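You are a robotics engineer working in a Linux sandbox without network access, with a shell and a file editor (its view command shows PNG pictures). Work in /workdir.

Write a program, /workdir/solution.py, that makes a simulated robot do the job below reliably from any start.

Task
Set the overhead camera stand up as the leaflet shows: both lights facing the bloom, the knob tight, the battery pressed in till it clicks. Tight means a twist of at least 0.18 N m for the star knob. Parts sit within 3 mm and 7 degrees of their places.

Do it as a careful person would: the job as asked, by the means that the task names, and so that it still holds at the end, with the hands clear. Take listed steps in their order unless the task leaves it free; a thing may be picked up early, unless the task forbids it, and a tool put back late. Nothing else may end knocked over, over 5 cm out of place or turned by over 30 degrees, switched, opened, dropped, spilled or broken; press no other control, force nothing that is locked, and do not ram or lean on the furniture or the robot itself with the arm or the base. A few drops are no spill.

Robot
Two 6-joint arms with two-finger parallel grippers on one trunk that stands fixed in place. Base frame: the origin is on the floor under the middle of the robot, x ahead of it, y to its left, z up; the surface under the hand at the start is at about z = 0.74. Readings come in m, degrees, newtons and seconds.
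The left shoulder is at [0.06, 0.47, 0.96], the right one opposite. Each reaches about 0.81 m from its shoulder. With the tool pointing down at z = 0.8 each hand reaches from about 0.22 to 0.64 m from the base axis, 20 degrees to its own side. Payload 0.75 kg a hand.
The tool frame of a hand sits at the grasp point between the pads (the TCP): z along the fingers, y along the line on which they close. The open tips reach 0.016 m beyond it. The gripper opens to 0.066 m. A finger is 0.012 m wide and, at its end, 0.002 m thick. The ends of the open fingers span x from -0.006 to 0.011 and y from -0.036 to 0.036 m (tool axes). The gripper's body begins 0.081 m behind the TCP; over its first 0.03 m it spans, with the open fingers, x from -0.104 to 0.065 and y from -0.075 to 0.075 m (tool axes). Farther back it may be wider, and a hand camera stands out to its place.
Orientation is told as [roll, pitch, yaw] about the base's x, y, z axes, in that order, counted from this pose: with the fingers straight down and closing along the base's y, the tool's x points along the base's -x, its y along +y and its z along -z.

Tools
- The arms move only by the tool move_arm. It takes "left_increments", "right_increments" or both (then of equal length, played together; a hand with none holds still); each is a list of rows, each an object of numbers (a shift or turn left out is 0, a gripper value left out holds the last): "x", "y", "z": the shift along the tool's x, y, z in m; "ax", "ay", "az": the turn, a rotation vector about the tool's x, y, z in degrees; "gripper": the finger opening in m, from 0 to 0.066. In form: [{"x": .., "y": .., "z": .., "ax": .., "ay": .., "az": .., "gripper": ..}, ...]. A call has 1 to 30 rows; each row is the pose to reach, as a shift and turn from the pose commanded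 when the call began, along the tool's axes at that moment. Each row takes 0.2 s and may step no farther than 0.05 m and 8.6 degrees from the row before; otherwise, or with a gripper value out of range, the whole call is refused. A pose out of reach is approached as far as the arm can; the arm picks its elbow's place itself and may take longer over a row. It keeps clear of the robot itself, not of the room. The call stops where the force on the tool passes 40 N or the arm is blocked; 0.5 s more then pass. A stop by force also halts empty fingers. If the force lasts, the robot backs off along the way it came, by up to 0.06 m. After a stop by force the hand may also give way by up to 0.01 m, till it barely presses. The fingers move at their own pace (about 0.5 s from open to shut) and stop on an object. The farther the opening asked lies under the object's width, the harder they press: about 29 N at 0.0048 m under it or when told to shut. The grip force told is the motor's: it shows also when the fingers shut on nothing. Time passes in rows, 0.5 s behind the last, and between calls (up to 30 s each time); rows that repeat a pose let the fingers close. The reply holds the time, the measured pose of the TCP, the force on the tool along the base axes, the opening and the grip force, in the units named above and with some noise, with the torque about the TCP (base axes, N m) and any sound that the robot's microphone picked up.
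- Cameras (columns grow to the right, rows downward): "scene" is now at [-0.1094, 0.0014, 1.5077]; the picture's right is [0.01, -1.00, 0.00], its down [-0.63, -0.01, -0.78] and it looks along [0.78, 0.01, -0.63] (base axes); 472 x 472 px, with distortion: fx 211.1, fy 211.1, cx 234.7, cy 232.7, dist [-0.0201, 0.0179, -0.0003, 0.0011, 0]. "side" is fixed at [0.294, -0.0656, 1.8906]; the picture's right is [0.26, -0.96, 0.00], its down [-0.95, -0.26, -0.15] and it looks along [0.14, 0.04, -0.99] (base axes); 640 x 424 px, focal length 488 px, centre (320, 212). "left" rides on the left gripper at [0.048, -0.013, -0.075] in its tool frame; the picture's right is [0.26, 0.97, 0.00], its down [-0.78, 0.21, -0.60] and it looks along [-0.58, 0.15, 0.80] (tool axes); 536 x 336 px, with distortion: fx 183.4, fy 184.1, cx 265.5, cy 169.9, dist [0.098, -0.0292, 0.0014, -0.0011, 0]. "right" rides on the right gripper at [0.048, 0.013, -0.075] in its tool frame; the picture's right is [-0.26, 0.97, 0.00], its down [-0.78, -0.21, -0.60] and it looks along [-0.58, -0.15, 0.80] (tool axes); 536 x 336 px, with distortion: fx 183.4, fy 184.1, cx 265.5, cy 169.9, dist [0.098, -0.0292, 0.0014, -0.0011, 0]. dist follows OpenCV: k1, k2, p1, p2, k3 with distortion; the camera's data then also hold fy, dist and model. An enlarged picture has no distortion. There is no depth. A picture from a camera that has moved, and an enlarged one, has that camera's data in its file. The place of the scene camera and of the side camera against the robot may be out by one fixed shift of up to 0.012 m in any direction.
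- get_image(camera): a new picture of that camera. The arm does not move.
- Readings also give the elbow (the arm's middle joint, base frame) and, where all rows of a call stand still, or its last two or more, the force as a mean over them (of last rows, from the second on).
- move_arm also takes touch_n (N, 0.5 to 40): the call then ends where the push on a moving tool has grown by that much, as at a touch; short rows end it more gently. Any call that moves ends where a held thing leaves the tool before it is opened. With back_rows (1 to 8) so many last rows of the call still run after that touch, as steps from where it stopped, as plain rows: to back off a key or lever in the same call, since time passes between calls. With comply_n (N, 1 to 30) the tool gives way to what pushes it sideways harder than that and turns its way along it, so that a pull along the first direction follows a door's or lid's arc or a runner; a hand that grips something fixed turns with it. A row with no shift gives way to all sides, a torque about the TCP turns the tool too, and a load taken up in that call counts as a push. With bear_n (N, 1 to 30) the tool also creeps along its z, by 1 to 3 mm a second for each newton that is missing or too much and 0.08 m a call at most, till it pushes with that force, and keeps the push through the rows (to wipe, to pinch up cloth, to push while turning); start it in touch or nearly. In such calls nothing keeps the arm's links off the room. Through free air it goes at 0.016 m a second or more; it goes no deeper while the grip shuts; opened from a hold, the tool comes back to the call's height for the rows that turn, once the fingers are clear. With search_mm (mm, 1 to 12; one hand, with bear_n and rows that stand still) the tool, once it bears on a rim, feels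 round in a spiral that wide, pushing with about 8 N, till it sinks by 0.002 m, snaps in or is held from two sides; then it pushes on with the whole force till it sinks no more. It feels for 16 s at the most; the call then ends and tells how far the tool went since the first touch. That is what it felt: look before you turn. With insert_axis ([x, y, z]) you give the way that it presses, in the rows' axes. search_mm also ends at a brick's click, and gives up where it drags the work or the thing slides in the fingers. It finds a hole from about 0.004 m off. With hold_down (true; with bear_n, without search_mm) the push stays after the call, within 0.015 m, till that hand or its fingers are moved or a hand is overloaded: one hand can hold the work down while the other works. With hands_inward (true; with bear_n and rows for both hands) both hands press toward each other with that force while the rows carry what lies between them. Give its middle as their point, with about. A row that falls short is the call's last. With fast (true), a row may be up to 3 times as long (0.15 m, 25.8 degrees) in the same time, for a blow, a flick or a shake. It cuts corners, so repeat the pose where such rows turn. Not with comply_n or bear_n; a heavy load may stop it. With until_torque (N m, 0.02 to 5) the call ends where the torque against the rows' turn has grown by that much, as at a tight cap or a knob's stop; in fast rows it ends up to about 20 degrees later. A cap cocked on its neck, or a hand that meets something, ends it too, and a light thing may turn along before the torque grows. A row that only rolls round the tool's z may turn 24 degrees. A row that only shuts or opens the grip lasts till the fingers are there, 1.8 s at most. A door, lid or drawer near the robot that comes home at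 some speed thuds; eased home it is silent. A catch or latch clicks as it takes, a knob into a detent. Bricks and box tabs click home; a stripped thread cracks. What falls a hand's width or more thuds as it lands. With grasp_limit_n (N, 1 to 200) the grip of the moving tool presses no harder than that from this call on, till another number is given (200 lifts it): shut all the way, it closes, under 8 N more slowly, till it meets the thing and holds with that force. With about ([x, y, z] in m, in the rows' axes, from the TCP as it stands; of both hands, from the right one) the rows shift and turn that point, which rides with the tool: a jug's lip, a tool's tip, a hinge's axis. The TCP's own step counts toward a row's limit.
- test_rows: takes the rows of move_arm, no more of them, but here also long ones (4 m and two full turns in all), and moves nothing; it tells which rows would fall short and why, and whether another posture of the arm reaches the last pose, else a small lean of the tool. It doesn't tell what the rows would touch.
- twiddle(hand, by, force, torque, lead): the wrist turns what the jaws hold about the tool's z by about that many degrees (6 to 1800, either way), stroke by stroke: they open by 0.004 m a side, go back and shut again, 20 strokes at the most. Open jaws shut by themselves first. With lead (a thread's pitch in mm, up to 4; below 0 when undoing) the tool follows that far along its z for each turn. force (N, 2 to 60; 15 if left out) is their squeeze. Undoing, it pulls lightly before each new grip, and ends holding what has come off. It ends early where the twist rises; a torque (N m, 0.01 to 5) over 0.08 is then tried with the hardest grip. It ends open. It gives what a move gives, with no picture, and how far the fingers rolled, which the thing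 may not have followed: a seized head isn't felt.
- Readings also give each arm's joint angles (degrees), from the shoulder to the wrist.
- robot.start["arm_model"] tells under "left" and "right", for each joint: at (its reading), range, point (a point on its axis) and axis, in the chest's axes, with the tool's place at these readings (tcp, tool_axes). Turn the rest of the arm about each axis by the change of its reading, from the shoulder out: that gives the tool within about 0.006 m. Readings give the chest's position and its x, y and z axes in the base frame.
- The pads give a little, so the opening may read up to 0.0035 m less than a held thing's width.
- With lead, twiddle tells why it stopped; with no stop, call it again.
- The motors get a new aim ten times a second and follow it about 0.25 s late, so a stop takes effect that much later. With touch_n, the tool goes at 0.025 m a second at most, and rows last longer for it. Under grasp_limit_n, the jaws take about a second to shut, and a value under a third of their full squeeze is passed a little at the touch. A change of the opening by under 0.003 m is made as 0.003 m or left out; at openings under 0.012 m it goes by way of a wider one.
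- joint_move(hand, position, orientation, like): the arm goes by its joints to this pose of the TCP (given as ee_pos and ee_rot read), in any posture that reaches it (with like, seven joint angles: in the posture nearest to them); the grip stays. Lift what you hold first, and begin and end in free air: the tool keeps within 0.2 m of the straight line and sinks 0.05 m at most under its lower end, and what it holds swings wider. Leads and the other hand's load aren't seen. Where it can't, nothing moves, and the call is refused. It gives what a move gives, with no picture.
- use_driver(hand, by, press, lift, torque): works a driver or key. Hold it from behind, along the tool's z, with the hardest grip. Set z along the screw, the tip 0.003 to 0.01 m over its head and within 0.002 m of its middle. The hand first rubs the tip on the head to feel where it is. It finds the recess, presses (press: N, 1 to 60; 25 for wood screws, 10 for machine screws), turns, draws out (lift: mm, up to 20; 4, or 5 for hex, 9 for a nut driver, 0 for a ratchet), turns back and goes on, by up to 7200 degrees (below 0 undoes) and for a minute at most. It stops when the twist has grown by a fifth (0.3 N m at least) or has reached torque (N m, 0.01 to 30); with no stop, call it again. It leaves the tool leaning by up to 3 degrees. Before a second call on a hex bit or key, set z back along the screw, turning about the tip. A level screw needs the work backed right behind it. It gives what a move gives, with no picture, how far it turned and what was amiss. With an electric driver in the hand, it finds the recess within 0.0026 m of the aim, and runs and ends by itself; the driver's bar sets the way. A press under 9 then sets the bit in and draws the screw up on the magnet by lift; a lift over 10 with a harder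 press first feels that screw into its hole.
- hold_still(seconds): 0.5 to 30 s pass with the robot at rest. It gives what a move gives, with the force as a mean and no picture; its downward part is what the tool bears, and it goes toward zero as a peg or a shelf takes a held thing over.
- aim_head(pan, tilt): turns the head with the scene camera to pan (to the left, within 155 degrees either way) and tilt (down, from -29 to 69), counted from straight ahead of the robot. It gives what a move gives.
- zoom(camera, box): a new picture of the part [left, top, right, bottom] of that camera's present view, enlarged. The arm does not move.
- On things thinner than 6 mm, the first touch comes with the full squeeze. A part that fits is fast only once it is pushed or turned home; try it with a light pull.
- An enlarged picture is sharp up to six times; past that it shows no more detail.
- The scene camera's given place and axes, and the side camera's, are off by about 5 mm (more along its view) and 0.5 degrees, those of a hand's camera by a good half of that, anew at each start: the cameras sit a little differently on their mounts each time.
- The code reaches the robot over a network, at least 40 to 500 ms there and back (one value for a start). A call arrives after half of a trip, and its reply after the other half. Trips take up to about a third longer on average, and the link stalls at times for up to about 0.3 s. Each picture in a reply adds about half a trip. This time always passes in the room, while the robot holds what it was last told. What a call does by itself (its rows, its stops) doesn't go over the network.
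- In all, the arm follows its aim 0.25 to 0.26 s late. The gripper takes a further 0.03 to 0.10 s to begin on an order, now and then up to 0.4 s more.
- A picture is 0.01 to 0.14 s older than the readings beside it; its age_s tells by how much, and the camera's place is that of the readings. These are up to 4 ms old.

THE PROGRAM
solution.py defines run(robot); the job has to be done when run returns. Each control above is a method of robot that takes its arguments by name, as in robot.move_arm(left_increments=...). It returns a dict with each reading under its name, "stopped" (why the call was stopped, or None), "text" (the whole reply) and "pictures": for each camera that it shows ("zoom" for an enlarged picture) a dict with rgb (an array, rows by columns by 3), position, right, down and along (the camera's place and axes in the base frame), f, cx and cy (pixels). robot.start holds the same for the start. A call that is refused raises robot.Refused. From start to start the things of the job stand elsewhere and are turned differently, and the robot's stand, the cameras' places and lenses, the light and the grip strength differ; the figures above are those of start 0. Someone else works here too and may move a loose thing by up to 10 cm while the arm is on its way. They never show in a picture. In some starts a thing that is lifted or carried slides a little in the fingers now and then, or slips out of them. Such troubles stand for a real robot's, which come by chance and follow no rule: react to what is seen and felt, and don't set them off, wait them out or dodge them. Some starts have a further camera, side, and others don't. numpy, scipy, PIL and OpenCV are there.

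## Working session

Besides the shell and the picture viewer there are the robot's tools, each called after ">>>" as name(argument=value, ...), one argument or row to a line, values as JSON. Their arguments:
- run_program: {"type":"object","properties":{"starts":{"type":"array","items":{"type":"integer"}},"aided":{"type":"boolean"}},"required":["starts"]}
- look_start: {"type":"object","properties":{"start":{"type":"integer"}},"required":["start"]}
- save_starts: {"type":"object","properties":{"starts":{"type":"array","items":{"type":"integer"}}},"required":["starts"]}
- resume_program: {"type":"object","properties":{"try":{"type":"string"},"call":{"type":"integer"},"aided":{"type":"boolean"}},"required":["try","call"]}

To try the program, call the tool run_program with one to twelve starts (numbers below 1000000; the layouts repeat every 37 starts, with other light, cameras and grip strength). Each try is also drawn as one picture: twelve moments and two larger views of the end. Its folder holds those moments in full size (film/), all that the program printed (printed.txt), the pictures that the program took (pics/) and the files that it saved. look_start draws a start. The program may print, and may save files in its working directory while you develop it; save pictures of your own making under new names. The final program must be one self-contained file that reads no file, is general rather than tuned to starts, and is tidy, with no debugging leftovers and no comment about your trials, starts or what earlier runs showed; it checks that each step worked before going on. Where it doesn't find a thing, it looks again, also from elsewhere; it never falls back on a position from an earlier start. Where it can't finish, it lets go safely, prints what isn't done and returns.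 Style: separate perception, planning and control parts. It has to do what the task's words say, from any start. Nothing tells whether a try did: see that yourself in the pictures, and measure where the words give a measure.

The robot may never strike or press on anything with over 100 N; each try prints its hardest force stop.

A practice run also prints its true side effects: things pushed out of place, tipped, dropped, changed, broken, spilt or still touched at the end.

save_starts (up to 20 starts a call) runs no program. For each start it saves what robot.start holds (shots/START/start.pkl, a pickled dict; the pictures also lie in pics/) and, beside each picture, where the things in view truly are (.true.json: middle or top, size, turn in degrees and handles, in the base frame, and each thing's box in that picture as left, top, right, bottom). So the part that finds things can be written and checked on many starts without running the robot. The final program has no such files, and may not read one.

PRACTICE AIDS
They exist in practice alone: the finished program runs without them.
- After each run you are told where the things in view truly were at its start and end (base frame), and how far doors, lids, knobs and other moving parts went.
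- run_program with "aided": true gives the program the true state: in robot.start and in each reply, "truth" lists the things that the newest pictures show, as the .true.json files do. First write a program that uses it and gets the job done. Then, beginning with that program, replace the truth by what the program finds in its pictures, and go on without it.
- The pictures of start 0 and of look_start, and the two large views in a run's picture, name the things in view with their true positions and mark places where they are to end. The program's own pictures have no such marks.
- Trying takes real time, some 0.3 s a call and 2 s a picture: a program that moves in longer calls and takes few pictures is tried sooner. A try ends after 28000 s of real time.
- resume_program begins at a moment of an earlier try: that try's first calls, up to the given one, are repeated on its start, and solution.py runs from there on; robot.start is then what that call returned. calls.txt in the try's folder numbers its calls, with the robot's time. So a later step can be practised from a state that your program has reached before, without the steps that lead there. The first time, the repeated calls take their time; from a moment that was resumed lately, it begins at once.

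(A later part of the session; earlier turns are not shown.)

```bash
cd /workdir; cat src/g_planning.py
```

```text
# ======================================================================================================================
# Planning: free space, routes and lookouts
# ======================================================================================================================

def block(xs, ys, zs):
    return Shape(400).lofted([(z, xs, ys) for z in zs]).finish(10), np.eye(4)


TABLE_TOP = block((150, 1200), (-1000, 1000), (600, TABLE / MM))
PLATFORM = block((-400, 188), (-620, 620), (775, 835))
PEDESTAL = Shape(30).cylinder(200, (830, 1050), 'dark').finish(40)
WALL = block((-400, 1200), (-200, 10), (600, 1600))[0]
LOOK_TURNS = np.array([swing(EZ, way) @ rz(roll) for way in directions(240) if way[2] < -0.15 for roll in np.arange(12) * np.pi / 6])
TRAVEL = np.array([0.5, 0.5, 0.4, 0.2, 0.25, 0.15])     # about how many metres a radian of each joint moves the hand


class Room:
    """Finds where an arm can be and how it gets there without touching anything."""

    MARGIN = 25 * MM

    def __init__(self, bench, arms):
        self.bench, self.arms, self.random = bench, arms, np.random.default_rng(0)

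    def fixtures(self):
        fixtures = [TABLE_TOP, PLATFORM] + [(PEDESTAL, frame(p=arm.chain.shoulder * (1, 1, 0))) for arm in self.arms.values()]
        if self.bench.wall is not None:
            fixtures.append((WALL, frame(p=self.bench.wall * EY)))
        return fixtures + ([(self.bench.leaflet, np.eye(4))] if self.bench.leaflet else [])

    def obstacles(self, arm, but=()):
        other = self.arms[other_hand(arm.hand)]
        return self.fixtures() + self.bench.bodies([arm.load, *but]) + other.chain.bodies(other.q, other.gap)

    def route(self, arm, goal):
        """The corners of a path in joint space to the goal, or None. Near its ends it may pass as close to things as they do."""
        obstacles = self.obstacles(arm)
        gap = functools.partial(self._gap, arm, obstacles)
        ends = [(arm.chain.tool(q), gap(q)) for q in (arm.q, goal)]

        def free(a, b):
            count = int(np.abs(b - a) @ TRAVEL / 0.03) + 2
            for i in self.random.permutation(count):
                q = a + (b - a) * (i + 1) / count
                needs = [room - 3 * MM + 0.12 * norm(offset(pose, arm.chain.tool(q)) * (1, 1, 1, 0.1, 0.1, 0.1)) for pose, room in ends]
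                if not arm.chain.allows(q, 8 * DEG) or gap(q) < min(self.MARGIN, *needs):
                    return False
            return True

        nodes, known = np.array([arm.q, goal]), {}
        for extra in self._waypoints(arm, goal):
            nodes = np.vstack([nodes, *(q for q in extra if q is not None and free(q, q))])
            while True:
                lengths = norm((nodes[:, None] - nodes) * TRAVEL, axis=2) + 0.05
                for leg, passable in known.items():
                    lengths[leg] = lengths[leg[::-1]] = lengths[leg] * passable
                following = dijkstra(lengths, indices=1, return_predecessors=True)[1]
                if following[0] < 0:
                    break
                path = [0]
                while path[-1] != 1:
                    leg = tuple(sorted((path[-1], following[path[-1]])))
                    if leg not in known:
                        known[leg] = free(*nodes[list(leg)])
                    if not known[leg]:
                        break
                    path.append(following[path[-1]])
                else:
                    return nodes[path[1:]]
        return None

    @staticmethod
    def _gap(arm, obstacles, q):
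        return clearance(arm.bodies(q, max(arm.gap, arm.opening)), obstacles)

    def _waypoints(self, arm, goal):
        """Ever wilder sets of joint angles for a route to go by."""
        yield []
        chain, lift = arm.chain, np.eye(6)[1] * DEG
        ends = [chain.tool(q) for q in (arm.q, goal)]
        yield ([arm.rest] + [q - raised * lift for q in (arm.q, goal) for raised in (7, 15, 28, 45)]
               + [chain.solve(pose) for end in ends for pose in (backed(end, 0.04), backed(end, 0.09), moved(end, 0.07 * EZ))])
        for scatter in (8, 15, 30):
            blends = arm.q + np.clip(self.random.uniform(-0.4, 1.4, (14, 1)), 0, 1) * (goal - arm.q)
            yield blends - self.random.uniform(0, 50, (14, 1)) * lift + self.random.normal(0, scatter * DEG, (14, 6))

    def lookout(self, arm, points, distance, taste, keep_off=(), but=()):
        """A route to where the hand's camera sees the points, or None. Taste rates joint angles and sight lines."""
        middle = points.mean(0)
        poses = frames(LOOK_TURNS, middle - LOOK_TURNS @ (0.008, 0, distance))
        angles, eyes = arm.chain.solve_all(poses), (poses @ arm.chain.mount)[:, :3, 3]
        costs = np.nan_to_num(arm.chain.strain(angles) + taste(angles, unit(eyes - middle)), nan=np.inf, posinf=np.inf)
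        obstacles, screens = self.obstacles(arm) + list(keep_off), self.obstacles(arm, but)[1:]
        for _ in range(3):
            best = (np.inf, None)
            for i in np.argsort(costs):
                if costs[i] >= best[0]:
                    break
                if self._gap(arm, obstacles, angles[i]) > 20 * MM:
                    best = min(best, (costs[i] + 3 * hidden_by(screens, eyes[i], points).mean(), i), key=lambda entry: entry[0])
                else:
                    costs[i] = np.inf
            if best[1] is None:
                break
            route = self.route(arm, angles[best[1]])
            if route is not None:
                return route
            costs[norm((angles - angles[best[1]]) * TRAVEL, axis=1) < 0.2] = np.inf
        return None


# ======================================================================================================================
# Planning: how to grip a part, and where to put it down and grip it anew if one grip will not do
# ======================================================================================================================

APPROACH, LIFT = 50 * MM, 25 * MM
NOWHERE = np.zeros((0, 3))
ABOUT_HAND = hand_with(0.03).corners


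@dataclass
class Grip:
    tool: np.ndarray            # in the part's frame
    width: float
    cost: float = 0.0


@functools.cache
def grips_of(kind):
    """All the grips that the pinches of a kind of part allow."""
    grips = []
    for pinch in kind.pinches:
        first = EY if pinch.axis[2] else -EZ
        for turn, depth, across in itertools.product(np.arange(48) * np.pi / 24, pinch.depths, (pinch.axis, -pinch.axis)):
            along = rot(turn * pinch.axis) @ first
            pad = FINGERTIP * (not kind.screwed, 1, 1) - depth * MM * EZ
            tool = frame(np.stack([np.cross(across, along), across, along], 1), np.array(pinch.point) * MM) @ frame(p=-pad)
            if clearance([(hand_with((pinch.width + 3) * MM), tool)], [(kind.shape, np.eye(4))]) > 0.3 * MM:
                grips.append(Grip(tool, pinch.width * MM, pinch.cost + 0.5 * (depth < pinch.depths[0])))
    return grips


@dataclass
class Move:
    """One carry of a part: the arm and its grip, and the part's pose and the fingers' opening at either end."""
    arm: 'Arm'
    grip: Grip
    start: np.ndarray
    opening: float
    end: np.ndarray
    end_opening: float
    last: bool
    cost: float


class Transfer:
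    """Plans the carries that bring a part to a goal or, without one, to any free spot. Its stations are poses of the part;
    a link joins a station to an arm and a grip. Links are checked for room only when a plan would use them."""

    CARRY = 3.0

    def __init__(self, room, part, goal=None, keep_off=NOWHERE, ignore=(), shun=()):
        self.room, self.part, self.kind, self.goal, self.keep_off = room, part, part.kind, goal, keep_off
        self.arms, self.twins, self.grips = list(room.arms.values()), part.kind.twins(24), list(grips_of(part.kind))
        self.obstacles = room.fixtures() + room.bench.bodies([part, *ignore])
        self.holder = next((arm for arm in self.arms if arm.load is part), None)
        if self.holder:
            self.grips.append(Grip(inv(self.holder.held), self.holder.gap))
        self.tools = self.twins[:, None] @ np.array([grip.tool for grip in self.grips])
        self.stations, self.links, self.families, self.openings = [], np.zeros((0, 4), int), np.zeros(0, int), {}
        self.costs, self.surcharges = np.zeros((2, 0))
        if self.holder:
            self._link(0, [[0, self.arms.index(self.holder), 0, len(self.grips) - 1]], [0])
            self.stations.append(part.pose)
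            self.openings[0] = 0
        else:
            height = room.bench.heights(part.shape, part.pose[None])[0]
            self._add([moved(self.kind.levelled(part.pose), -height * (abs(height) < 4 * MM) * EZ)])
        for hand, tool in shun:
            alike = np.einsum('nij,ij->n', self._tool(*self.links.T)[:, :3, 1:3], tool[:3, 1:3]) > 1.95
            self.costs += alike * (self.links[:, 1] == HANDS.index(hand))
        if goal is not None:
            self._add([goal])

    def plan(self, rests=()):
        """The first carry of the best plan, or None. The part may be put down in its steady ways, or in the given ones."""
        move = self._search(2 * self.CARRY + 1) if self.goal is not None else None
        if move is None:
            for poses in self._resting_poses(rests or self.kind.rests):
                self._add(poses)
            move = self._search(30)
        return move

    def _tool(self, station, arm, twin, grip):
        return np.asarray(self.stations)[station] @ self.tools[twin, grip]

    def _add(self, poses):
        """Adds stations that differ only by a level shift and turn, with all their links that are within reach."""
        final = self.goal is not None and len(self.stations) == 1
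        usable = np.array([(tools[:, 2, :3] @ ABOUT_HAND.T).min(1) + tools[:, 2, 3] > TABLE for tools in poses[0] @ self.tools])
        if final and self.kind.screwed:
            usable &= (self.tools[..., 2, 2] < -0.997) & (np.array([grip.width for grip in self.grips]) > 27 * MM)
        twins, grips = np.nonzero(usable)
        station, twin, grip = np.repeat(np.arange(len(poses)), len(twins)), np.tile(twins, len(poses)), np.tile(grips, len(poses))
        tools = np.asarray(poses)[station] @ self.tools[twin, grip]
        costs = 0.5 * np.array([entry.cost for entry in self.grips])[grip] + 1.2 * (1 + tools[:, 2, 2])
        if self.stations and not final:
            costs += 20 * (apply(poses[0], self.kind.shape.middle)[2] - TABLE)
        for i, arm in enumerate(self.arms):
            angles = arm.chain.solve_all(tools)
            strain = arm.chain.strain(angles)
            if final and self.kind.screwed:
                strain[~((angles[:, 5] < -95 * DEG) & (angles[:, 2] > 35 * DEG))] = np.inf
            links = np.c_[station + len(self.stations), np.full(len(tools), i), twin, grip]
            self._link(len(self.stations), links[strain < 9], (costs + strain)[strain < 9])
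        self.stations += list(poses)

    def _link(self, group, links, costs):
        """Adds links. Those of one arm and grip to a group of stations are a family, and are likely to be cramped alike."""
        families = np.dot(links, (0, 1, 2, 2 * len(self.twins))) + group * 2 * len(self.twins) * len(self.grips)
        self.links, self.families = np.vstack([self.links, links]), np.r_[self.families, families]
        self.costs, self.surcharges = np.r_[self.costs, costs], np.r_[self.surcharges, np.zeros(len(links))]

    def _resting_poses(self, rests):
        """For each way of lying and each height of the ground, poses of the part at some free spots."""
        bench, shape = self.room.bench, self.kind.shape
        taken = cKDTree(np.vstack([bench.clutter([self.part]), self.keep_off[:, :2]]))
        grid = np.array(list(itertools.product(np.arange(0.24, 0.66, 0.015), np.arange(-0.6, 0.6, 0.015), [TABLE])))
        merit = np.minimum(np.minimum(taken.query(grid[:, :2])[0], bench.inside(grid) - 0.02), shape.radius + 0.035)
        merit -= 0.04 * np.abs(np.min([norm((grid - arm.chain.shoulder)[:, :2], axis=1) for arm in self.arms], axis=0) - 0.42)
        merit -= 0.02 * norm(grid - self.part.middle, axis=1)
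        spots = []
        while len(spots) < 16 and merit.max() > 0:
            spots.append(grid[merit.argmax()])
            merit[norm(grid - spots[-1], axis=1) < 0.09] = 0
        spots = np.reshape(spots, (-1, 3))
        for rest, ground in itertools.product(rests, np.unique(bench.ground(spots))):
            lying = swing(rest, EZ)
            turns = np.arange(1 if abs(rest[2]) > 0.99 and not self.kind.folds else 12) * np.pi / 6
            rise = EZ * (ground - TABLE - ((shape.corners - shape.middle) @ lying[2]).min())
            poses = np.array([frame(rz(turn) @ lying, spot + rise) @ frame(p=-shape.middle)
                              for spot in spots[bench.ground(spots) == ground] for turn in turns])
            poses = poses[taken.query(apply_all(poses, shape.outline)[..., :2])[0].min(1) > 10 * MM]
            if len(poses):
                yield poses

    def _search(self, limit):
        count = len(self.grips)
        station, holds = self.links[:, 0], self.links[:, 1] * count + self.links[:, 3]
        for _ in range(1500):
            costs, remaining = self.costs + self.surcharges, np.full(len(self.stations), np.inf)
            remaining[slice(1, None) if self.goal is None else 1] = 0
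            for _ in range(1 if self.goal is None or len(self.stations) == 2 else 4):
                puts, holding = costs + np.where(station > 0, remaining[station], np.inf), np.full(2 * count, np.inf)
                np.minimum.at(holding, holds, puts)
                picks = costs + holding[holds] + self.CARRY
                np.minimum.at(remaining, station, picks)
            if not remaining[0] < limit:
                return None
            chain, here = [], 0
            while remaining[here] > 0:
                pick = np.where(station == here, picks, np.inf).argmin()
                chain += [pick, np.where(holds == holds[pick], puts, np.inf).argmin()]
                here = station[chain[-1]]
            if all(self._check(link) for link in chain):
                (_, arm, twin, grip), (end, _, end_twin, _) = self.links[chain[:2]]
                return Move(self.arms[arm], self.grips[grip], self.stations[0] @ self.twins[twin], self.openings[chain[0]],
                            self.stations[end] @ self.twins[end_twin], self.openings[chain[1]], len(chain) == 2, remaining[0])
        return None

    def _check(self, link):
        """Charges a link and its family for how cramped the hand is as it comes and goes; says if that was expected."""
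        if link in self.openings:
            return True
        station, arm, _, grip = self.links[link]
        chain, tool, width = self.arms[arm].chain, self._tool(*self.links[link]), self.grips[grip].width
        part, lift = self.stations[station], self.kind.entry + LIFT
        poses = [tool, backed(tool, 0.02), backed(tool, APPROACH), moved(tool, lift / 2 * EZ), moved(tool, lift * EZ)]
        angles = chain.solve_all(np.array(poses), 3 * DEG)
        cost, self.openings[link] = np.inf, 0
        if np.ptp(angles, axis=0).max() < 50 * DEG and all(clearance(chain.bodies(q, width), self.obstacles) > 0 for q in angles[3:]):
            for spare, price in ((14 * MM, 0), (8 * MM, 0.2)):
                opening, least = min(width + spare, OPEN), Shape.NEAR
                for q in angles[:3]:
                    if least > 0:
                        least = min(least, clearance(chain.bodies(q, opening), self.obstacles + [(self.kind.shape, part)]))
                if least > 0.3 * MM and price + ramp(least, 4 * MM, 0) < cost:
                    cost, self.openings[link] = price + ramp(least, 4 * MM, 0), opening
                if cost < 0.2:
                    break
        expected, family = self.surcharges[link], self.families == self.families[link]
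        family[list(self.openings)] = False
        self.surcharges[family], self.surcharges[link] = min(cost, expected + 1), cost
        return cost < expected + 0.1


# ======================================================================================================================
# Planning: sliding the base to where both arms can work on it from above
# ======================================================================================================================

PLATE = KINDS['base'].shape.solids[0].corners.max(0)[:2]


def plate_distance(poses, points):
    """How far the nearest of the points is from the base's plate at each of the poses."""
    local = (points[None, :, :2] - poses[:, None, :2, 3]) @ poses[:, :2, :2]
    return (np.abs(local) - PLATE).max(2).min(1)


def footprints(things):
    return thinned(np.vstack([apply(thing.pose, thing.shape.cloud) for thing in things]) * (1, 1, 0), 0.012)


def awkwardness(poses, room):
    """How ill the base would stand at each of the poses: 1 for each place on it that is too far away by its leeway."""
    cost = 0
    for hand, place, reach, leeway in (('left', (0, 65), 0.528, 0.008), ('left', (0, 121), 0.55, 0.02), ('left', (0, -40), 0.6, 0.02),
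                                       *(('right', (x, -40), 0.55 if x else 0.54, 0.02) for x in (-96, 0, 96))):
        points = apply_all(poses, np.array([[*place, 0]]) * MM)[:, 0]
        excess = np.maximum(norm((points - room.arms[hand].chain.shoulder)[:, :2], axis=1) - reach, 0.26 - points[:, 0])
        cost = cost + (np.maximum(excess, 0) / leeway) ** 2
    overhang = room.bench.front - 0.01 - apply_all(poses, KINDS['base'].shape.corners)[..., 0].min(1)
    return cost + (np.maximum(overhang, 0) / 0.015) ** 2


def plan_slide(room, fixed, slack):
    """Poses for the base to go through to a handy place, keeping off the fixed things, if that gains more than the slack."""
    base = room.bench['base']
    axes = (np.arange(-20, 21) * 0.01, np.arange(-16, 17) * 0.01, np.arange(36) * np.pi / 18)
    middle = np.round((np.array([0.46, 0]) - base.pose[:2, 3]) / 0.01).astype(int)
    x, y, turn = (a.ravel() for a in np.meshgrid(*axes, indexing='ij'))
    poses = frames(Rotation.from_rotvec(np.outer(turn + heading(base.pose), EZ)).as_matrix(),
                   base.pose[:3, 3] + np.c_[x + middle[0] * 0.01, y + middle[1] * 0.01, 0 * x])
    points = footprints(fixed)
    gaps = np.concatenate([plate_distance(chunk, points) for chunk in np.array_split(poses, 100)])
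    tolls = 1 + 4 * ramp(gaps, 0.035, 0) ** 2 + 40 * ramp(gaps, 0.008, -0.01) + 40 * (poses[:, 0, 3] < room.bench.front + 0.09)
    index, edges = np.arange(len(poses)).reshape([len(axis) for axis in axes]), []
    for step in itertools.product((-1, 0, 1), repeat=3):
        ahead = np.roll(index, step, (0, 1, 2)).ravel()
        near = (np.abs(x - x[ahead]) < 0.02) & (np.abs(y - y[ahead]) < 0.02)
        edges.append((index.ravel()[near], ahead[near], 0.02 * norm(np.multiply(step, (1, 1, 2))) * tolls[ahead[near]]))
    rows, columns, lengths = map(np.concatenate, zip(*edges))
    start = (norm(poses[:, :2, 3] - base.pose[:2, 3], axis=1) + turn).argmin()
    distances, previous = dijkstra(sparse.csr_matrix((lengths, (rows, columns))), indices=start, return_predecessors=True)
    costs = awkwardness(poses, room) + 2 * ramp(gaps, 0.04, 0) ** 2
    path = [(costs + 0.3 * distances).argmin()]
    if costs[start] < costs[path[0]] + slack:
        return poses[[start]]
    while path[-1] != start:
        path.append(previous[path[-1]])
    return poses[path[::-1]]


def drag_path(start, goal, grip, count):
    """The tool's poses as it drags the base, and how far it turns ahead of it because the torque prises the fingers apart."""
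    step, gyration, tools, leads = offset(start, goal), 0.135, [start @ grip.tool], []
    for i in range(count):
        pose = nudged(start, step * i / (count - 1))
        socket = apply(pose @ grip.tool, FINGERTIP)
        moment = gyration ** 2 * step[5] - np.cross(socket - pose[:3, 3], step[:3])[2]
        leads.append(9 * DEG * moment / gyration / norm([step[0], step[1], gyration * step[5]]))
        tools.append(frame(rz(leads[-1]), socket) @ moved(pose @ grip.tool, -socket))
    return np.array(tools), np.abs(leads).max()


def plan_drag(room, path, fixed):
    """An arm, its grip on one of the base's sockets, and a pose on the path to which that grip can take the base straight."""
    base, points = room.bench['base'], footprints(fixed)
    riding = [base, *room.bench.riders(base)]
    around, aboard = room.fixtures() + room.bench.bodies(riding), [(thing.shape, thing.pose) for thing in riding]
    grips = grips_of(base.kind)
    for count in range(len(path), 1, -1):
        step = offset(base.pose, path[count - 1])
        poses = np.array([nudged(base.pose, step * part) for part in np.linspace(0, 1, 7)])
        tight = plate_distance(poses, points).min() < min(plate_distance(path[:count], points).min() - 4 * MM, 0.02)
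        if count > 2 and (norm(step[:3]) > 0.15 or abs(step[5]) > 52 * DEG or tight):
            continue
        choices = []
        for arm, grip in itertools.product(room.arms.values(), grips):
            tools, lead = drag_path(base.pose, poses[-1], grip, 7)
            angles = arm.chain.solve_all(np.array([backed(tools[0], APPROACH), *tools, backed(tools[-1], APPROACH)]))
            if np.abs(np.diff(angles, axis=0)).max() < 40 * DEG:
                slip = np.abs(np.cross(EZ, tools[4, :3, 1]) @ (tools[-1, :3, 3] - tools[0, :3, 3])) * (5 + 40 * lead)
                choices.append((arm.chain.strain(angles).max() + grip.cost + 2 * (1 + tools[0, 2, 2]) + slip, arm, grip, angles))
        for _, arm, grip, angles in sorted(choices, key=lambda choice: choice[0]):
            hands = [arm.chain.bodies(q, grip.width + 16 * MM) for q in angles]
            if clearance(hands[0] + hands[1], aboard) > 2 * MM and all(clearance(hand, around) > 6 * MM for hand in hands):
                return arm, grip, path[count - 1]
    raise Setback('neither hand can take hold of the base')
```

```bash
cd /workdir; cat src/h_control.py; cat dev/trial.py dev/whole.py dev/off.py
```

```text
# ======================================================================================================================
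# Control: moving the soft, sticky arms accurately
# ======================================================================================================================

ROW_SHIFT, ROW_TURN, ROWS = 0.045, 7.5 * DEG, 30
STIFFNESS = np.array([150, 280, 420, 50, 160, 10])    # of the joints, in N m a radian


class Arm:
    """Drives one arm along joint paths. Each joint trails its command by its friction; the commands allow for that."""

    def __init__(self, robot, hand):
        self.robot, self.hand = robot, hand
        self.chain = Chain(robot.start, hand)
        self.load = self.held = None    # the part in the fingers, and its pose in the tool's frame
        self.opening, self.grip_limit = OPEN, 200
        self.trim, self.clicks = np.zeros((2, 6)), 0
        self._read(robot.start)
        self.aim = self.q
        self.sync()

    @property
    def pose(self):
        return self.chain.tool(self.q)

    @property
    def rest(self):
        """The joint angles at which the arm is out of everything's way."""
        return self.chain.solve(frame(DOWNWARD, [0.25, 1.12 * self.chain.shoulder[1], 1.15]))

    def bodies(self, q=None, gap=None):
        """The hand, the forearm and the load as (shape, pose) pairs, as they are now or at other joint angles."""
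        bodies = self.chain.bodies(self.q if q is None else q, self.gap if gap is None else gap)
        return bodies + [(self.load.shape, bodies[0][1] @ self.held)] if self.load else bodies

    def carry(self, part):
        """Notes that a part, at the pose it has now, moves with the hand; None if nothing does."""
        self.load, self.held = part, part and inv(self.pose) @ part.pose

    def locate(self, q, told):
        """Takes the arm's place from rough joint angles and the tool's pose as the robot tells it."""
        self.q = self.chain.sharpened(q, told)
        if self.load:
            self.load.pose = self.pose @ self.held

    def _read(self, reply):
        axes = Rotation.from_euler('xyz', reply[f'{self.hand}_ee_rot'], degrees=True).as_matrix() @ DOWNWARD
        angles = np.delete(reply[f'{self.hand}_joint angles'], 2) * DEG * self.chain.signs
        self.locate(angles, frame(axes, reply[f'{self.hand}_ee_pos']))
        self.gap, self.torque = reply[f'{self.hand}_finger_gap'], np.array(reply[f'{self.hand}_torque'])
        self.clicks += any(line.startswith('heard') and ('snap' in line or 'click' in line) for line in reply['text'].splitlines())

    def _lags(self, q):
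        """Where the joints come to rest against their commands after rising (row 0) and after falling (row 1)."""
        reach = norm((self.chain.links(q)[1] - self.chain.shoulder)[:2])
        return np.array([[-0.16, 1.43 * reach - 0.41, -0.05, -0.2, -0.18, -0.22],
                         [0.15, 4.96 * reach + 0.16, 0.77, 0.24, 0.24, 0.22]]) * DEG + self.trim

    def _call(self, steps, **options):
        """Makes one call with rows given as poses in the commanded tool frame; gives why it was stopped, if it was."""
        rows = [dict(zip(('x', 'y', 'z', 'ax', 'ay', 'az', 'gripper'), np.r_[step[:3, 3], rotvec(step) / DEG, self.opening].tolist()))
                for step in steps]
        return self._move(rows, **options)

    def _move(self, rows, **options):
        try:
            reply = self.robot.move_arm(**{f'{self.hand}_increments': rows}, **options)
        except self.robot.Refused as refusal:
            self.sync()
            raise Setback(f'a move of the {self.hand} arm was refused') from refusal
        self._read(reply)
        if reply['stopped'] or 'bear_n' in options or 'out of reach' in reply['text']:
            self.aim = self.q
            self.sync()
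        if reply['stopped'] and not options:
            raise Setback(f'the {self.hand} arm {reply["stopped"]}')
        return reply['stopped']

    def _send(self, aims, **options):
        """Sends joint commands as rows, with rows put in wherever a step would be too long; says if all were done."""
        commands, last = [], self.aim
        for aim in aims:
            step = offset(self.chain.told(last), self.chain.told(aim))
            pieces = int(max(norm(step[:3]) / ROW_SHIFT, norm(step[3:]) / ROW_TURN)) + 1
            commands += [last + (aim - last) * (i + 1) / pieces for i in range(pieces)]
            last = aim
        for first in range(0, len(commands), ROWS):
            batch, back = commands[first:first + ROWS], inv(self.chain.told(self.aim))
            self.aim = batch[-1]
            if self._call([back @ self.chain.told(aim) for aim in batch], **options):
                return False
        return True

    def sync(self):
        """Gives the arm a known command, which holds it where it is without pressing on anything."""
        aim = self.q - self._lags(self.q).mean(0)
        pose = self.chain.told(aim)
        turns = Rotation.from_matrix(pose[:3, :3] @ DOWNWARD).as_euler('xyz', degrees=True)
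        try:
            self._read(self.robot.joint_move(hand=self.hand, position=pose[:3, 3].tolist(), orientation=turns.tolist(),
                                             like=np.insert(aim * self.chain.signs / DEG, 2, 0).tolist()))
            self.aim = aim
        except self.robot.Refused:
            pass

    def relax(self):
        """Takes back whatever push the command holds."""
        self._send([self.q - self._lags(self.q).mean(0)] * 2)

    def follow(self, path, learn=True, **options):
        """Goes through the joint angles of the path, one row each, and says whether it got through unstopped."""
        aims, aim, last, before, sense = [], self.aim, self.q, self.q, np.zeros(6)
        for q in path:
            moving = np.abs(q - last) > 0.03 * DEG
            sense = np.where(moving, np.sign(q - last), sense)
            aim = np.where(moving, q - np.where(sense > 0, *self._lags(q)), aim)
            last = np.where(moving, q, last)
            aims.append(aim)
        if not self._send(aims + aims[-1:], **options):
            return False
        if learn and np.abs(self.q - last).max() > 2.5 * DEG:
            self.sync()
            return True
        for j in np.flatnonzero(sense) if learn else ():
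            stuck = abs(self.q[j] - before[j]) < 0.03 * DEG
            self.trim[int(sense[j] < 0), j] += np.clip((self.q[j] - last[j]) * (1 if stuck else 0.5), -0.3 * DEG, 0.3 * DEG)
        self.trim = np.clip(self.trim, -1.2 * DEG, 1.2 * DEG)
        return True

    def glide(self, corners, speed=1.0):
        """Moves along straight joint-space legs through the corners, easing in and out."""
        corners = np.array([self.q] + list(corners))
        fine = np.vstack([np.linspace(a, b, 12, endpoint=False) for a, b in zip(corners, corners[1:])] + [corners[-1:]])
        poses = [self.chain.told(q) for q in fine]
        steps = [offset(a, b) for a, b in zip(poses, poses[1:])]
        costs = [max(norm(s[:3]) / 0.036, norm(s[3:]) / (6 * DEG), np.abs(dq).max() / (8 * DEG)) + 1e-6
                 for s, dq in zip(steps, np.diff(fine, axis=0))]
        along = np.r_[0, np.cumsum(costs)] / speed
        count = int(along[-1]) + 3
        weights = np.minimum(np.minimum(np.arange(1, count + 1), np.arange(count, 0, -1)), 3)
        marks = np.cumsum(weights) / weights.sum() * along[-1]
        self.follow(np.stack([np.interp(marks, along, fine[:, j]) for j in range(6)], 1))

    def trace(self, poses, **options):
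        """Moves the tool through the poses, one row each."""
        path = self.chain.solve_all(np.array(poses), 8 * DEG)
        if not np.abs(np.diff(np.vstack([self.q, path]), axis=0)).max() < 25 * DEG:
            raise Setback(f'the {self.hand} hand cannot reach its goal')
        return self.follow(path, **options)

    def straight(self, pose, pace=0.01, **options):
        """Moves the tool to a pose along a straight line, by about pace a row."""
        step = offset(self.pose, pose)
        count = int(max(norm(step[:3]) / pace, norm(step[3:]) / (3 * DEG))) + 1
        return self.trace([nudged(self.pose, step * (i + 1) / count) for i in range(count)], **options)

    def retreat(self, shift):
        """Shifts the tool along a straight line, leaning it as little as the joints' ranges ask."""
        leans = np.vstack([0 * EZ, *(directions(20) * lean * DEG for lean in (4, 8, 14, 22))])
        goals = np.array([nudged(self.pose, np.r_[shift, lean]) for lean in leans])
        near = np.abs(self.chain.solve_all(goals, 4 * DEG) - self.q).max(1) < 40 * DEG
        self.straight(goals[near.argmax()], pace=6 * MM, learn=False)

    def settle(self, pose, point, within, tries=8):
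        """Corrects the arm till a point that rides with the tool is at its place; its height matters less."""
        for _ in range(tries):
            error = (apply(pose, point) - apply(self.pose, point)) * (1, 1, 0.5)
            if norm(error) < within and norm(offset(self.pose, pose)[3:]) < 0.7 * DEG:
                break
            self.straight(pose, pace=3 * MM)

    def _arc(self, point, goal):
        """For a point that rides with the tool and is lowered by the shoulder alone: how far aside each joint takes it (a column
        each) and how far aside the goal lies (the last column), and the same downward, in radians of the shoulder."""
        J = self.chain.jacobian(self.q)
        ways = np.c_[J[:3] + np.cross(J[3:].T, self.pose[:3, :3] @ point).T, goal - apply(self.pose, point)]
        down = ways[2] / ways[2, 1]
        return (ways - np.outer(ways[:, 1], down))[:2], down

    def thread(self, point, mouth):
        """Lowers a point that rides with the tool just past a mouth, and gives by how much it missed. Each joint that moves adds
        scatter, so two joints do the aiming, with a run-up from above, and then the shoulder alone does the lowering."""
        lags, bias = self._lags(self.q), np.zeros(6)
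        aim = self.q - lags.mean(0)
        for tries_left in range(6, -1, -1):
            aside, down = self._arc(point, mouth)
            pair, turns = [3, 4] if abs(np.linalg.det(aside[:, 3:5])) > 0.008 else [0, 2], np.zeros(6)
            turns[pair] = np.linalg.solve(aside[:, pair], aside[:, 6])
            aim[3:5] = (self.q + turns - lags.mean(0))[3:5]
            if norm(aside[:, 6]) < 0.5 * MM or not tries_left:
                break
            turns *= np.abs(turns) * norm(aside[:, :6], axis=0) > 0.25 * MM
            if (height := down[6] - down[:6] @ turns) < 0.25 * DEG:
                turns[1] = height - 0.6 * DEG
            wanted, rising, used = self.q + turns, down[:6] > 0, turns != 0
            aim = np.where(used, wanted - np.where(rising, *lags) - bias, aim)
            run_up = used * np.where(rising, 1, -1) * (lags[1] - lags[0] + 0.8 * DEG)
            self._send([aim - run_up] * 2 + [aim] * 2)
            bias += 0.35 * used * (self.q - wanted)
        aim[1] = self.q[1] - lags[0, 1]
        dip = self._arc(point, mouth - 2 * MM * EZ)[1][6] * np.eye(6)[1]
        self._send([aim + dip * share for share in (0, 0.25, 0.5, 0.75, 1, 1)])
        return norm(self._arc(point, mouth)[0][:, 6])

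    def roll(self, turn, pace, **options):
        """Turns the tool about its own axis; gives why that was stopped, if it was."""
        count = int(abs(turn) / pace) + 1
        self.aim = self.aim + turn * np.eye(6)[5]
        return self._move([{'az': turn / DEG * (i + 1) / count} for i in range(count)], **options)

    def push(self, pose, point, force, stir=True):
        """Presses toward a pose with a force through a point that rides with the tool. Each joint is commanded as far beyond
        its place as its stiffness asks, so the tool does not tilt. The light joints may stir it round meanwhile."""
        q = self.chain.solve(pose, 8 * DEG)
        if q is None:
            raise Setback(f'the {self.hand} hand cannot reach its goal')
        torques, lags = self.chain.jacobian(q).T @ np.r_[force, np.cross(pose[:3, :3] @ point, force)], self._lags(q)
        aim = q + torques / STIFFNESS - lags.mean(0) + np.diff(lags, axis=0)[0] / 2 * np.clip(torques / 0.5, -1, 1)
        swirl = [np.array([0.5 * np.cos(turn), 0, 0, 0.8 * np.cos(turn), 0.6 * np.sin(turn), 0]) * DEG * np.sin(turn / 6)
                 for turn in np.arange(1, 24 * stir) * np.pi / 4]
        self._send([self.aim + (aim - self.aim) * share for share in (0.25, 0.5, 0.75)] + [aim + step for step in swirl] + [aim] * 2)

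    def grip(self, opening, limit=200):
        """Opens or shuts the fingers, pressing with the limit at most."""
        self.opening = float(np.clip(opening, 0, OPEN))
        options = {} if limit == self.grip_limit else {'grasp_limit_n': limit}
        self.grip_limit = limit
        self._send([self.aim] * (3 if limit == 200 else 8), **options)
"""dev wrapper: runs the src with logging hooks"""
import resource,glob,sys,time,pickle,traceback,os,functools as _ft
sys.path.insert(0,'/workdir/dev')
for _f in sorted(glob.glob('/workdir/src/[a-z]_*.py')): exec(compile(open(_f).read(),_f,'exec'))
from mont import mont,label
from kin import short
LONG=dict(base='base',plinth='plinth',bloom='bloom',light='light',col='column',boom='boom',knob='knob',cw='counterweight',cam='camera',bat='battery',mic='microphone',B1='parts board',B2='gear board')
np.set_printoptions(precision=1,suppress=True,linewidth=220)
K6=np.array([1e3]*3+[57.3]*3)
class G: n=0; t=0; log=None; truth={}; t0=time.time(); pic=0; job=None; last=None
def L(*a):
    if G.log is None: G.log=open('log.txt','w')
    print(f'{G.n:4d} {time.time()-G.t0:4.0f}s',*a,file=G.log,flush=True)
class Rec:
    def __init__(s,robot): s.r=robot; s.start=robot.start; s.Refused=robot.Refused; s.calls=open('moves.txt','w')
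    def __getattr__(s,name):
        f=getattr(s.r,name)
        def call(**k):
            try: r=f(**k)
            except s.Refused as e: L('REFUSED',name,str(e)[:200]); raise
            G.n+=1
            for t in r.get('truth',[]):
                n=LONG.get(short.get(t['name']))
                if n: G.truth[n]=[u for u in G.truth.get(n,[]) if n=='light' and u[1]==G.n]+[(t,G.n)]
            if 'left_ee_pos' in r:
                G.last=r; h=k.get('hand') or ('left' if 'left_increments' in k else 'right')
                extra=[l for l in r['text'].split('\n') if l and not l.startswith(('stops so far','t:','left_','right_','chest','head',"left joints","right joints"))]
                if extra: L('  !',' '.join(extra)[:230])
                print(G.n,r['t'],name,h,len(k.get(h+'_increments',[])),{a:b for a,b in k.items() if a not in('left_increments','right_increments','position','orientation','like','hand')},r[h+'_ee_pos'],r[h+'_force'],r[h+'_torque'],r[h+'_finger_gap'],r[h+'_grip_force'],file=s.calls,flush=True)
            return r
        return call
def tr(thing):
    c=G.truth.get(thing.name)
    if not c or thing.pose is None: return ''
    t,n=min(c,key=lambda u:norm(thing.middle-u[0]['centre']))
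    return f'[err {(thing.middle-t["centre"])*1e3} tilt {np.arccos(np.clip(thing.pose[2,2],-1,1))/DEG:.0f}/{t["tilt"]}{" old" if G.n-n>6 else ""}]'
def draw(view,items,others=()):
    im=(255*(view.rgb/255.)**0.7).astype('u1')
    for k,(shape,pose) in enumerate(items):
        m=EdgeMatch(view,shape,pose,list(others)+items[:k]+items[k+1:],3)
        for u,v in m.pixels: cv2.circle(im,(int(round(u*16)),int(round(v*16))),11,((0,255,0),(255,0,255),(0,255,255))[k],-1,cv2.LINE_AA,4)
    return im
def save(tag,ims):
    os.makedirs('v',exist_ok=True); ims=[cv2.resize(i,(i.shape[1]*336//i.shape[0],336)) for i in ims]
    cv2.imwrite(f'v/{G.n:04d}_{tag}.jpg',label(np.hstack(ims),f'{G.n} {tag}')[...,::-1],[1,88])
def hook(owner,name,before=None,after=None):
    f=owner[name] if isinstance(owner,dict) else getattr(owner,name)
    @_ft.wraps(f)
    def g(*a,**k):
        c=before(*a,**k) if before else None; t=time.time(); r=f(*a,**k); G.dt=time.time()-t
        if after: after(r,c,*a,**k)
        return r
    if isinstance(owner,dict): owner[name]=g
    else: setattr(owner,name,g)
def _fe(r,c,views,guesses,others=(),*a,**k): G.fits=(views,r,others)
hook(globals(),'fit_edges',None,_fe)
hook(Evidence,'merit',None,lambda r,c,s,fit:G.__dict__.get('ms',[]).append((r,G.fits)))
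DUMP=set()
def _r0(s,views,guesses,widths,focus=None):
    G.ms=[]
    if list(guesses)[0].name in DUMP:
        os.makedirs('d',exist_ok=True); vs=[copy.copy(v) for v in views]
        for v in vs: v.__dict__.pop('palette',None); v.smooth=None
        pickle.dump((vs,guesses,widths,focus,s.bench,{n:G.truth.get(n) for n in [t.name for t in guesses]},sys._getframe(2).f_code.co_name),open(f'd/{G.n:04d}.pkl','wb'))
def _refit(r,c,s,views,guesses,*a,**k):
    m,G.fits=G.ms[0]; b=max(G.ms,key=lambda e:e[0]); n=len(G.ms)
    if b[0]>m+0.15: m,G.fits=b
    if list(guesses)[0].shape.ragged: m,G.fits=G.ms[-1]; n-=1
    G.ms=[]; r=f'{m:.2f}'+('' if r else ' FAIL')+(' REGAIN' if n>1 else '')
    _,fits,others=G.fits; th=list(guesses)
    L('   refit',sys._getframe(2).f_code.co_name,r,*[f'| {t.name} s{f.support:.2f} n{f.count} d{offset(frame(g.pose[:3,:3],apply(g.pose,t.shape.middle)),frame(f.pose[:3,:3],apply(f.pose,t.shape.middle)))*K6}' for t,f,g in zip(th,fits,guesses.values())],tr(th[0]))
    save(th[0].name.replace(' ',''),[draw(v,[(f.shape,f.pose) for f in fits],others) for v in [v for v in views if v.size[0]!=v.size[1] or len(views)<4][:3]])
hook(Eyes,'refit',_r0,_refit)
def _fp(r,c,views,thing,bench,near=None,*a,**k):
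    if near is None: G.searched=getattr(G,'searched',[])+[f'{thing.name[:4]}{r[1]:.1f}']; return
    if r[0] is None: L('   find',thing.name,'NONE'); save('none',[v.rgb for v in views]); return
    T=Thing(thing.name,r[0].pose); L('   find',thing.name,f'{r[1]:.2f} s{r[0].support:.2f} moved {(T.middle-near)*1e3} {G.dt:.1f}s',tr(T)); save('find_'+thing.name,[draw(v,[(T.shape,T.pose)]) for v in views[:3]])
hook(globals(),'find_part',None,_fp)
def _fps(r,c,view,bench,parts):
    L('survey',f'front {bench.front:.3f} wall {bench.wall:.2f}',f'base {bench["base"].pose[:2,3]*1e3} {heading(bench["base"].pose)/DEG:.0f}',[p.name for p in parts if p.pose is None],*getattr(G,'searched',[]),f'{G.dt:.0f}s',f'{resource.getrusage(0).ru_maxrss/1024:.0f}MB'); G.searched=[]
    im=(255*(view.rgb/255.)**0.7).astype('u1')
    for t in bench.things():
        for u,v in EdgeMatch(view,t.shape,t.pose,(),3).pixels: cv2.circle(im,(int(u),int(v)),1,(0,255,0),-1)
    os.makedirs('v',exist_ok=True); cv2.imwrite(f'v/{G.n:04d}_survey.jpg',im[...,::-1])
hook(globals(),'find_parts',None,_fps)
def _ss(r,c,s,cal,camera,slab):
    v,f,o=G.fits; f=f[0]; e=cal._error(cal.values,*cal.sightings[-1]) if len(cal.sightings)>c else None; cal._hand_out(); G.cal=cal
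    G.cl=getattr(G,'cl',[])+[f'{camera[0]}{slab.name[0]}{f.support*10:.0f}'+('-' if e is None else f'/{(e**2).mean():.1f}')]
    if e is None or (e**2).mean()>6: save('cal',[draw(v[0],[(f.shape,f.pose)],o)])
hook(Eyes,'sight_slab',lambda s,cal,*a:len(cal.sightings),_ss)
def _cal(r,c,s):
    cal=G.cal; L('calibrated',r,' '.join(G.cl),'| final',' '.join(f'{(cal._error(cal.values,*x)**2).mean():.1f}' for x in cal.sightings)); G.cl=[]; cal._hand_out()
    for h in HANDS: L('   ',h,cal.values[cal.FIELDS[h]]/np.r_[[DEG]*6,[MM]*3,[DEG]*3,[MM]*3,[DEG]*2])
    L('    scene',cal.scene_error*K6,*[tr(t) for t in s.bench.slabs.values()])
hook(Worker,'calibrate',None,_cal)
def _plan(r,c,s,*a):
    if r is None: L(' plan',s.part.name,'NONE',len(s.openings),f'{G.dt:.1f}s'); return
    g=r.grip.tool; tl=lambda P:f'{np.arccos(min(1,-(P@g)[2,2]))/DEG:.0f}'
    L(' plan',s.part.name,'held' if s.holder else '',r.arm.hand,f'cost {r.cost:.1f} last {r.last} w{r.grip.width*1e3:.0f} tip {apply(g,FINGERTIP)*1e3} tilts {tl(r.start)}>{tl(r.end)} open {r.opening*1e3:.0f},{r.end_opening*1e3:.0f} to {r.end[:3,3]*1e3} st {len(s.stations)} chk {len(s.openings)} {G.dt:.1f}s')
hook(Transfer,'plan',None,_plan)
hook(Room,'route',None,lambda r,c,s,arm,goal:G.dt>1.5 and L('   route',r is not None and len(r),f'{G.dt:.1f}s'))
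hook(Room,'lookout',None,lambda r,c,*a,**k:(G.dt>1.5 or r is None) and L('   lookout',r is not None,f'{G.dt:.1f}s'))
hook(Worker,'take_hold',None,lambda r,c,s,arm,th,g,o:L('  hold',th.name,f'gap {arm.gap*1e3:.1f}/{g.width*1e3:.0f}',offset(th.pose@g.tool,arm.pose)*K6))
hook(Worker,'drag_base',lambda s,arm,g,goal:L(' drag',arm.hand,f'w{g.width*1e3:.0f} tilt {np.arccos(-g.tool[2,2])/DEG:.0f}',offset(s.bench['base'].pose,goal)*K6),None)
def _mj(r,c,s,step,p,*a,**k):
    arm=next((a for a in s.arms.values() if a.load is p),None); T=p.kind.like(step.target,p.pose); f=np.array(p.kind.foot,float)
    L('  joint',p.name,(apply(p.pose,f)-apply(T,f))@step.target[:3,:3]*1e3,offset(T,p.pose)[3:]/DEG,f'entry {p.kind.entry*1e3:.0f} gap {arm.gap*1e3 if arm else 0:.1f}',tr(p))
hook(Eyes,'measure_joint',None,_mj)
_print=print
def print(*a,**k):
    if 'file' in k: _print(*a,**k)
    else:
        L('**',*a)
        if sys.exc_info()[0] not in (None,Setback): L('** Error',traceback.format_exc(limit=-3))
hook(globals(),'plan_slide',None,lambda r,c,room,fixed,*a:L(' slide',len(r),r[-1][:2,3]*1e3,f'{heading(r[-1])/DEG:.0f} awk {awkwardness(r[[0,-1]],room)} {G.dt:.0f}s'))
hook(Job,'do',lambda s,step:L('== step',step.name),None)
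def _fr(r,c,s,thing,views): L('   rock',thing.name,offset(c,thing.pose)*K6,f'{G.dt:.1f}s')
hook(Eyes,'follow_rocking',lambda s,thing,views:thing.pose,_fr)
def _fs(r,c,views,pose,covers):
    a=angle(r[:3,2],pose[:3,2])/DEG
    if a>1: L('   stalk turned',f'{a:.0f}')
hook(globals(),'find_stalk',None,_fs)
hook(Job,'blockers',None,lambda r,c,s,part,*a:(r[0] or not r[1]) and L('** blockers of',part.name,[b.name for b in r[0]]))
hook(Worker,'inspect',None,lambda r,c,s,step:L('** inspect',step.name,r))
def dump(w,name):
    r=w.eyes.robot; w.eyes.robot=None
    for a in w.arms.values(): a.robot=None
    pickle.dump((G.n,{h:{k:v for k,v in a.__dict__.items()} for h,a in w.arms.items()},w.bench,w.eyes.lenses,w.eyes.scene_error),open(name+'.pkl','wb')); w.eyes.robot=r
    for a in w.arms.values(): a.robot=r
    L('== saved',name)
def restore(robot,path):
    G.n,arms,bench,lenses,err=pickle.load(open(path,'rb')); w=Worker.__new__(Worker); w.arms={}
    for h,d in arms.items(): a=w.arms[h]=Arm.__new__(Arm); a.clicks=0; a.__dict__.update(d); a.robot=robot; a.chain.__dict__.setdefault('stops',np.array([[-174,-103,3,-174,-104,-174],[174,69,177,174,125,174]])*DEG)
    w.bench=bench; w.room=Room(bench,w.arms); w.eyes=Eyes.__new__(Eyes); w.eyes.__dict__.update(robot=robot,arms=w.arms,bench=bench,lenses=lenses,scene_error=err)
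    return w
hook(Arm,'thread',lambda *a:G.n,lambda r,c,s,p,m:L('   thread',G.n-c,f'miss {r*1e3:.1f} z {(apply(s.pose,p)-m)[2]*1e3:.1f}'))
import sys; sys.path.insert(0,'/workdir/dev')
import trial
from trial import *
RESUME='/workdir/runs/045_*/*.pkl'   # glob of pickles to choose from when resumed
STOP=None
trial.DUMP|=set()
class Stop(BaseException): pass
def run(robot):
    robot=Rec(robot)
    try: go(robot)
    except Stop: pass
    except Exception: L('** Error',traceback.format_exc(limit=-4))
def far(robot,path):
    arms=pickle.load(open(path,'rb'))[1]
    return sum(norm(np.delete(robot.start[f'{h}_joint angles'],2)*DEG*d['chain'].signs-d['q']) for h,d in arms.items())
def done(r,c,s,step):
    i=s.bench.steps.index(step); dump(s.worker,f's{i}')
    if i==STOP: raise Stop
def go(robot):
    if robot.start['t']>1:
        path=min(glob.glob(RESUME),key=lambda p:far(robot,p))
        w=restore(robot,path); L('resumed',path); trial.Worker=lambda r:w; j=Job(robot); j.calibrated=True
        if any(s.part for s in w.bench.steps): j.get_ready=lambda:None
    else: j=Job(robot)
    Job.PATIENCE=4
    hook(Job,'get_ready',None,lambda r,c,s:dump(s.worker,'base'))
    hook(Job,'do',None,done)
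    L('** left:',[s.name for s in j.run()])
"""offline helper: from off import *; w=load('29/22','s8')"""
import sys,os; sys.path.insert(0,'/workdir/dev'); os.makedirs('/tmp/off',exist_ok=True); os.chdir('/tmp/off')
import trial, builtins
from trial import *
trial.L=lambda *a:builtins.print(*a)
print=builtins.print
def load(run,name):
    a,b=run.split('/'); return restore(None,f'/workdir/runs/{int(a):03d}_start{b}/{name}.pkl')
```

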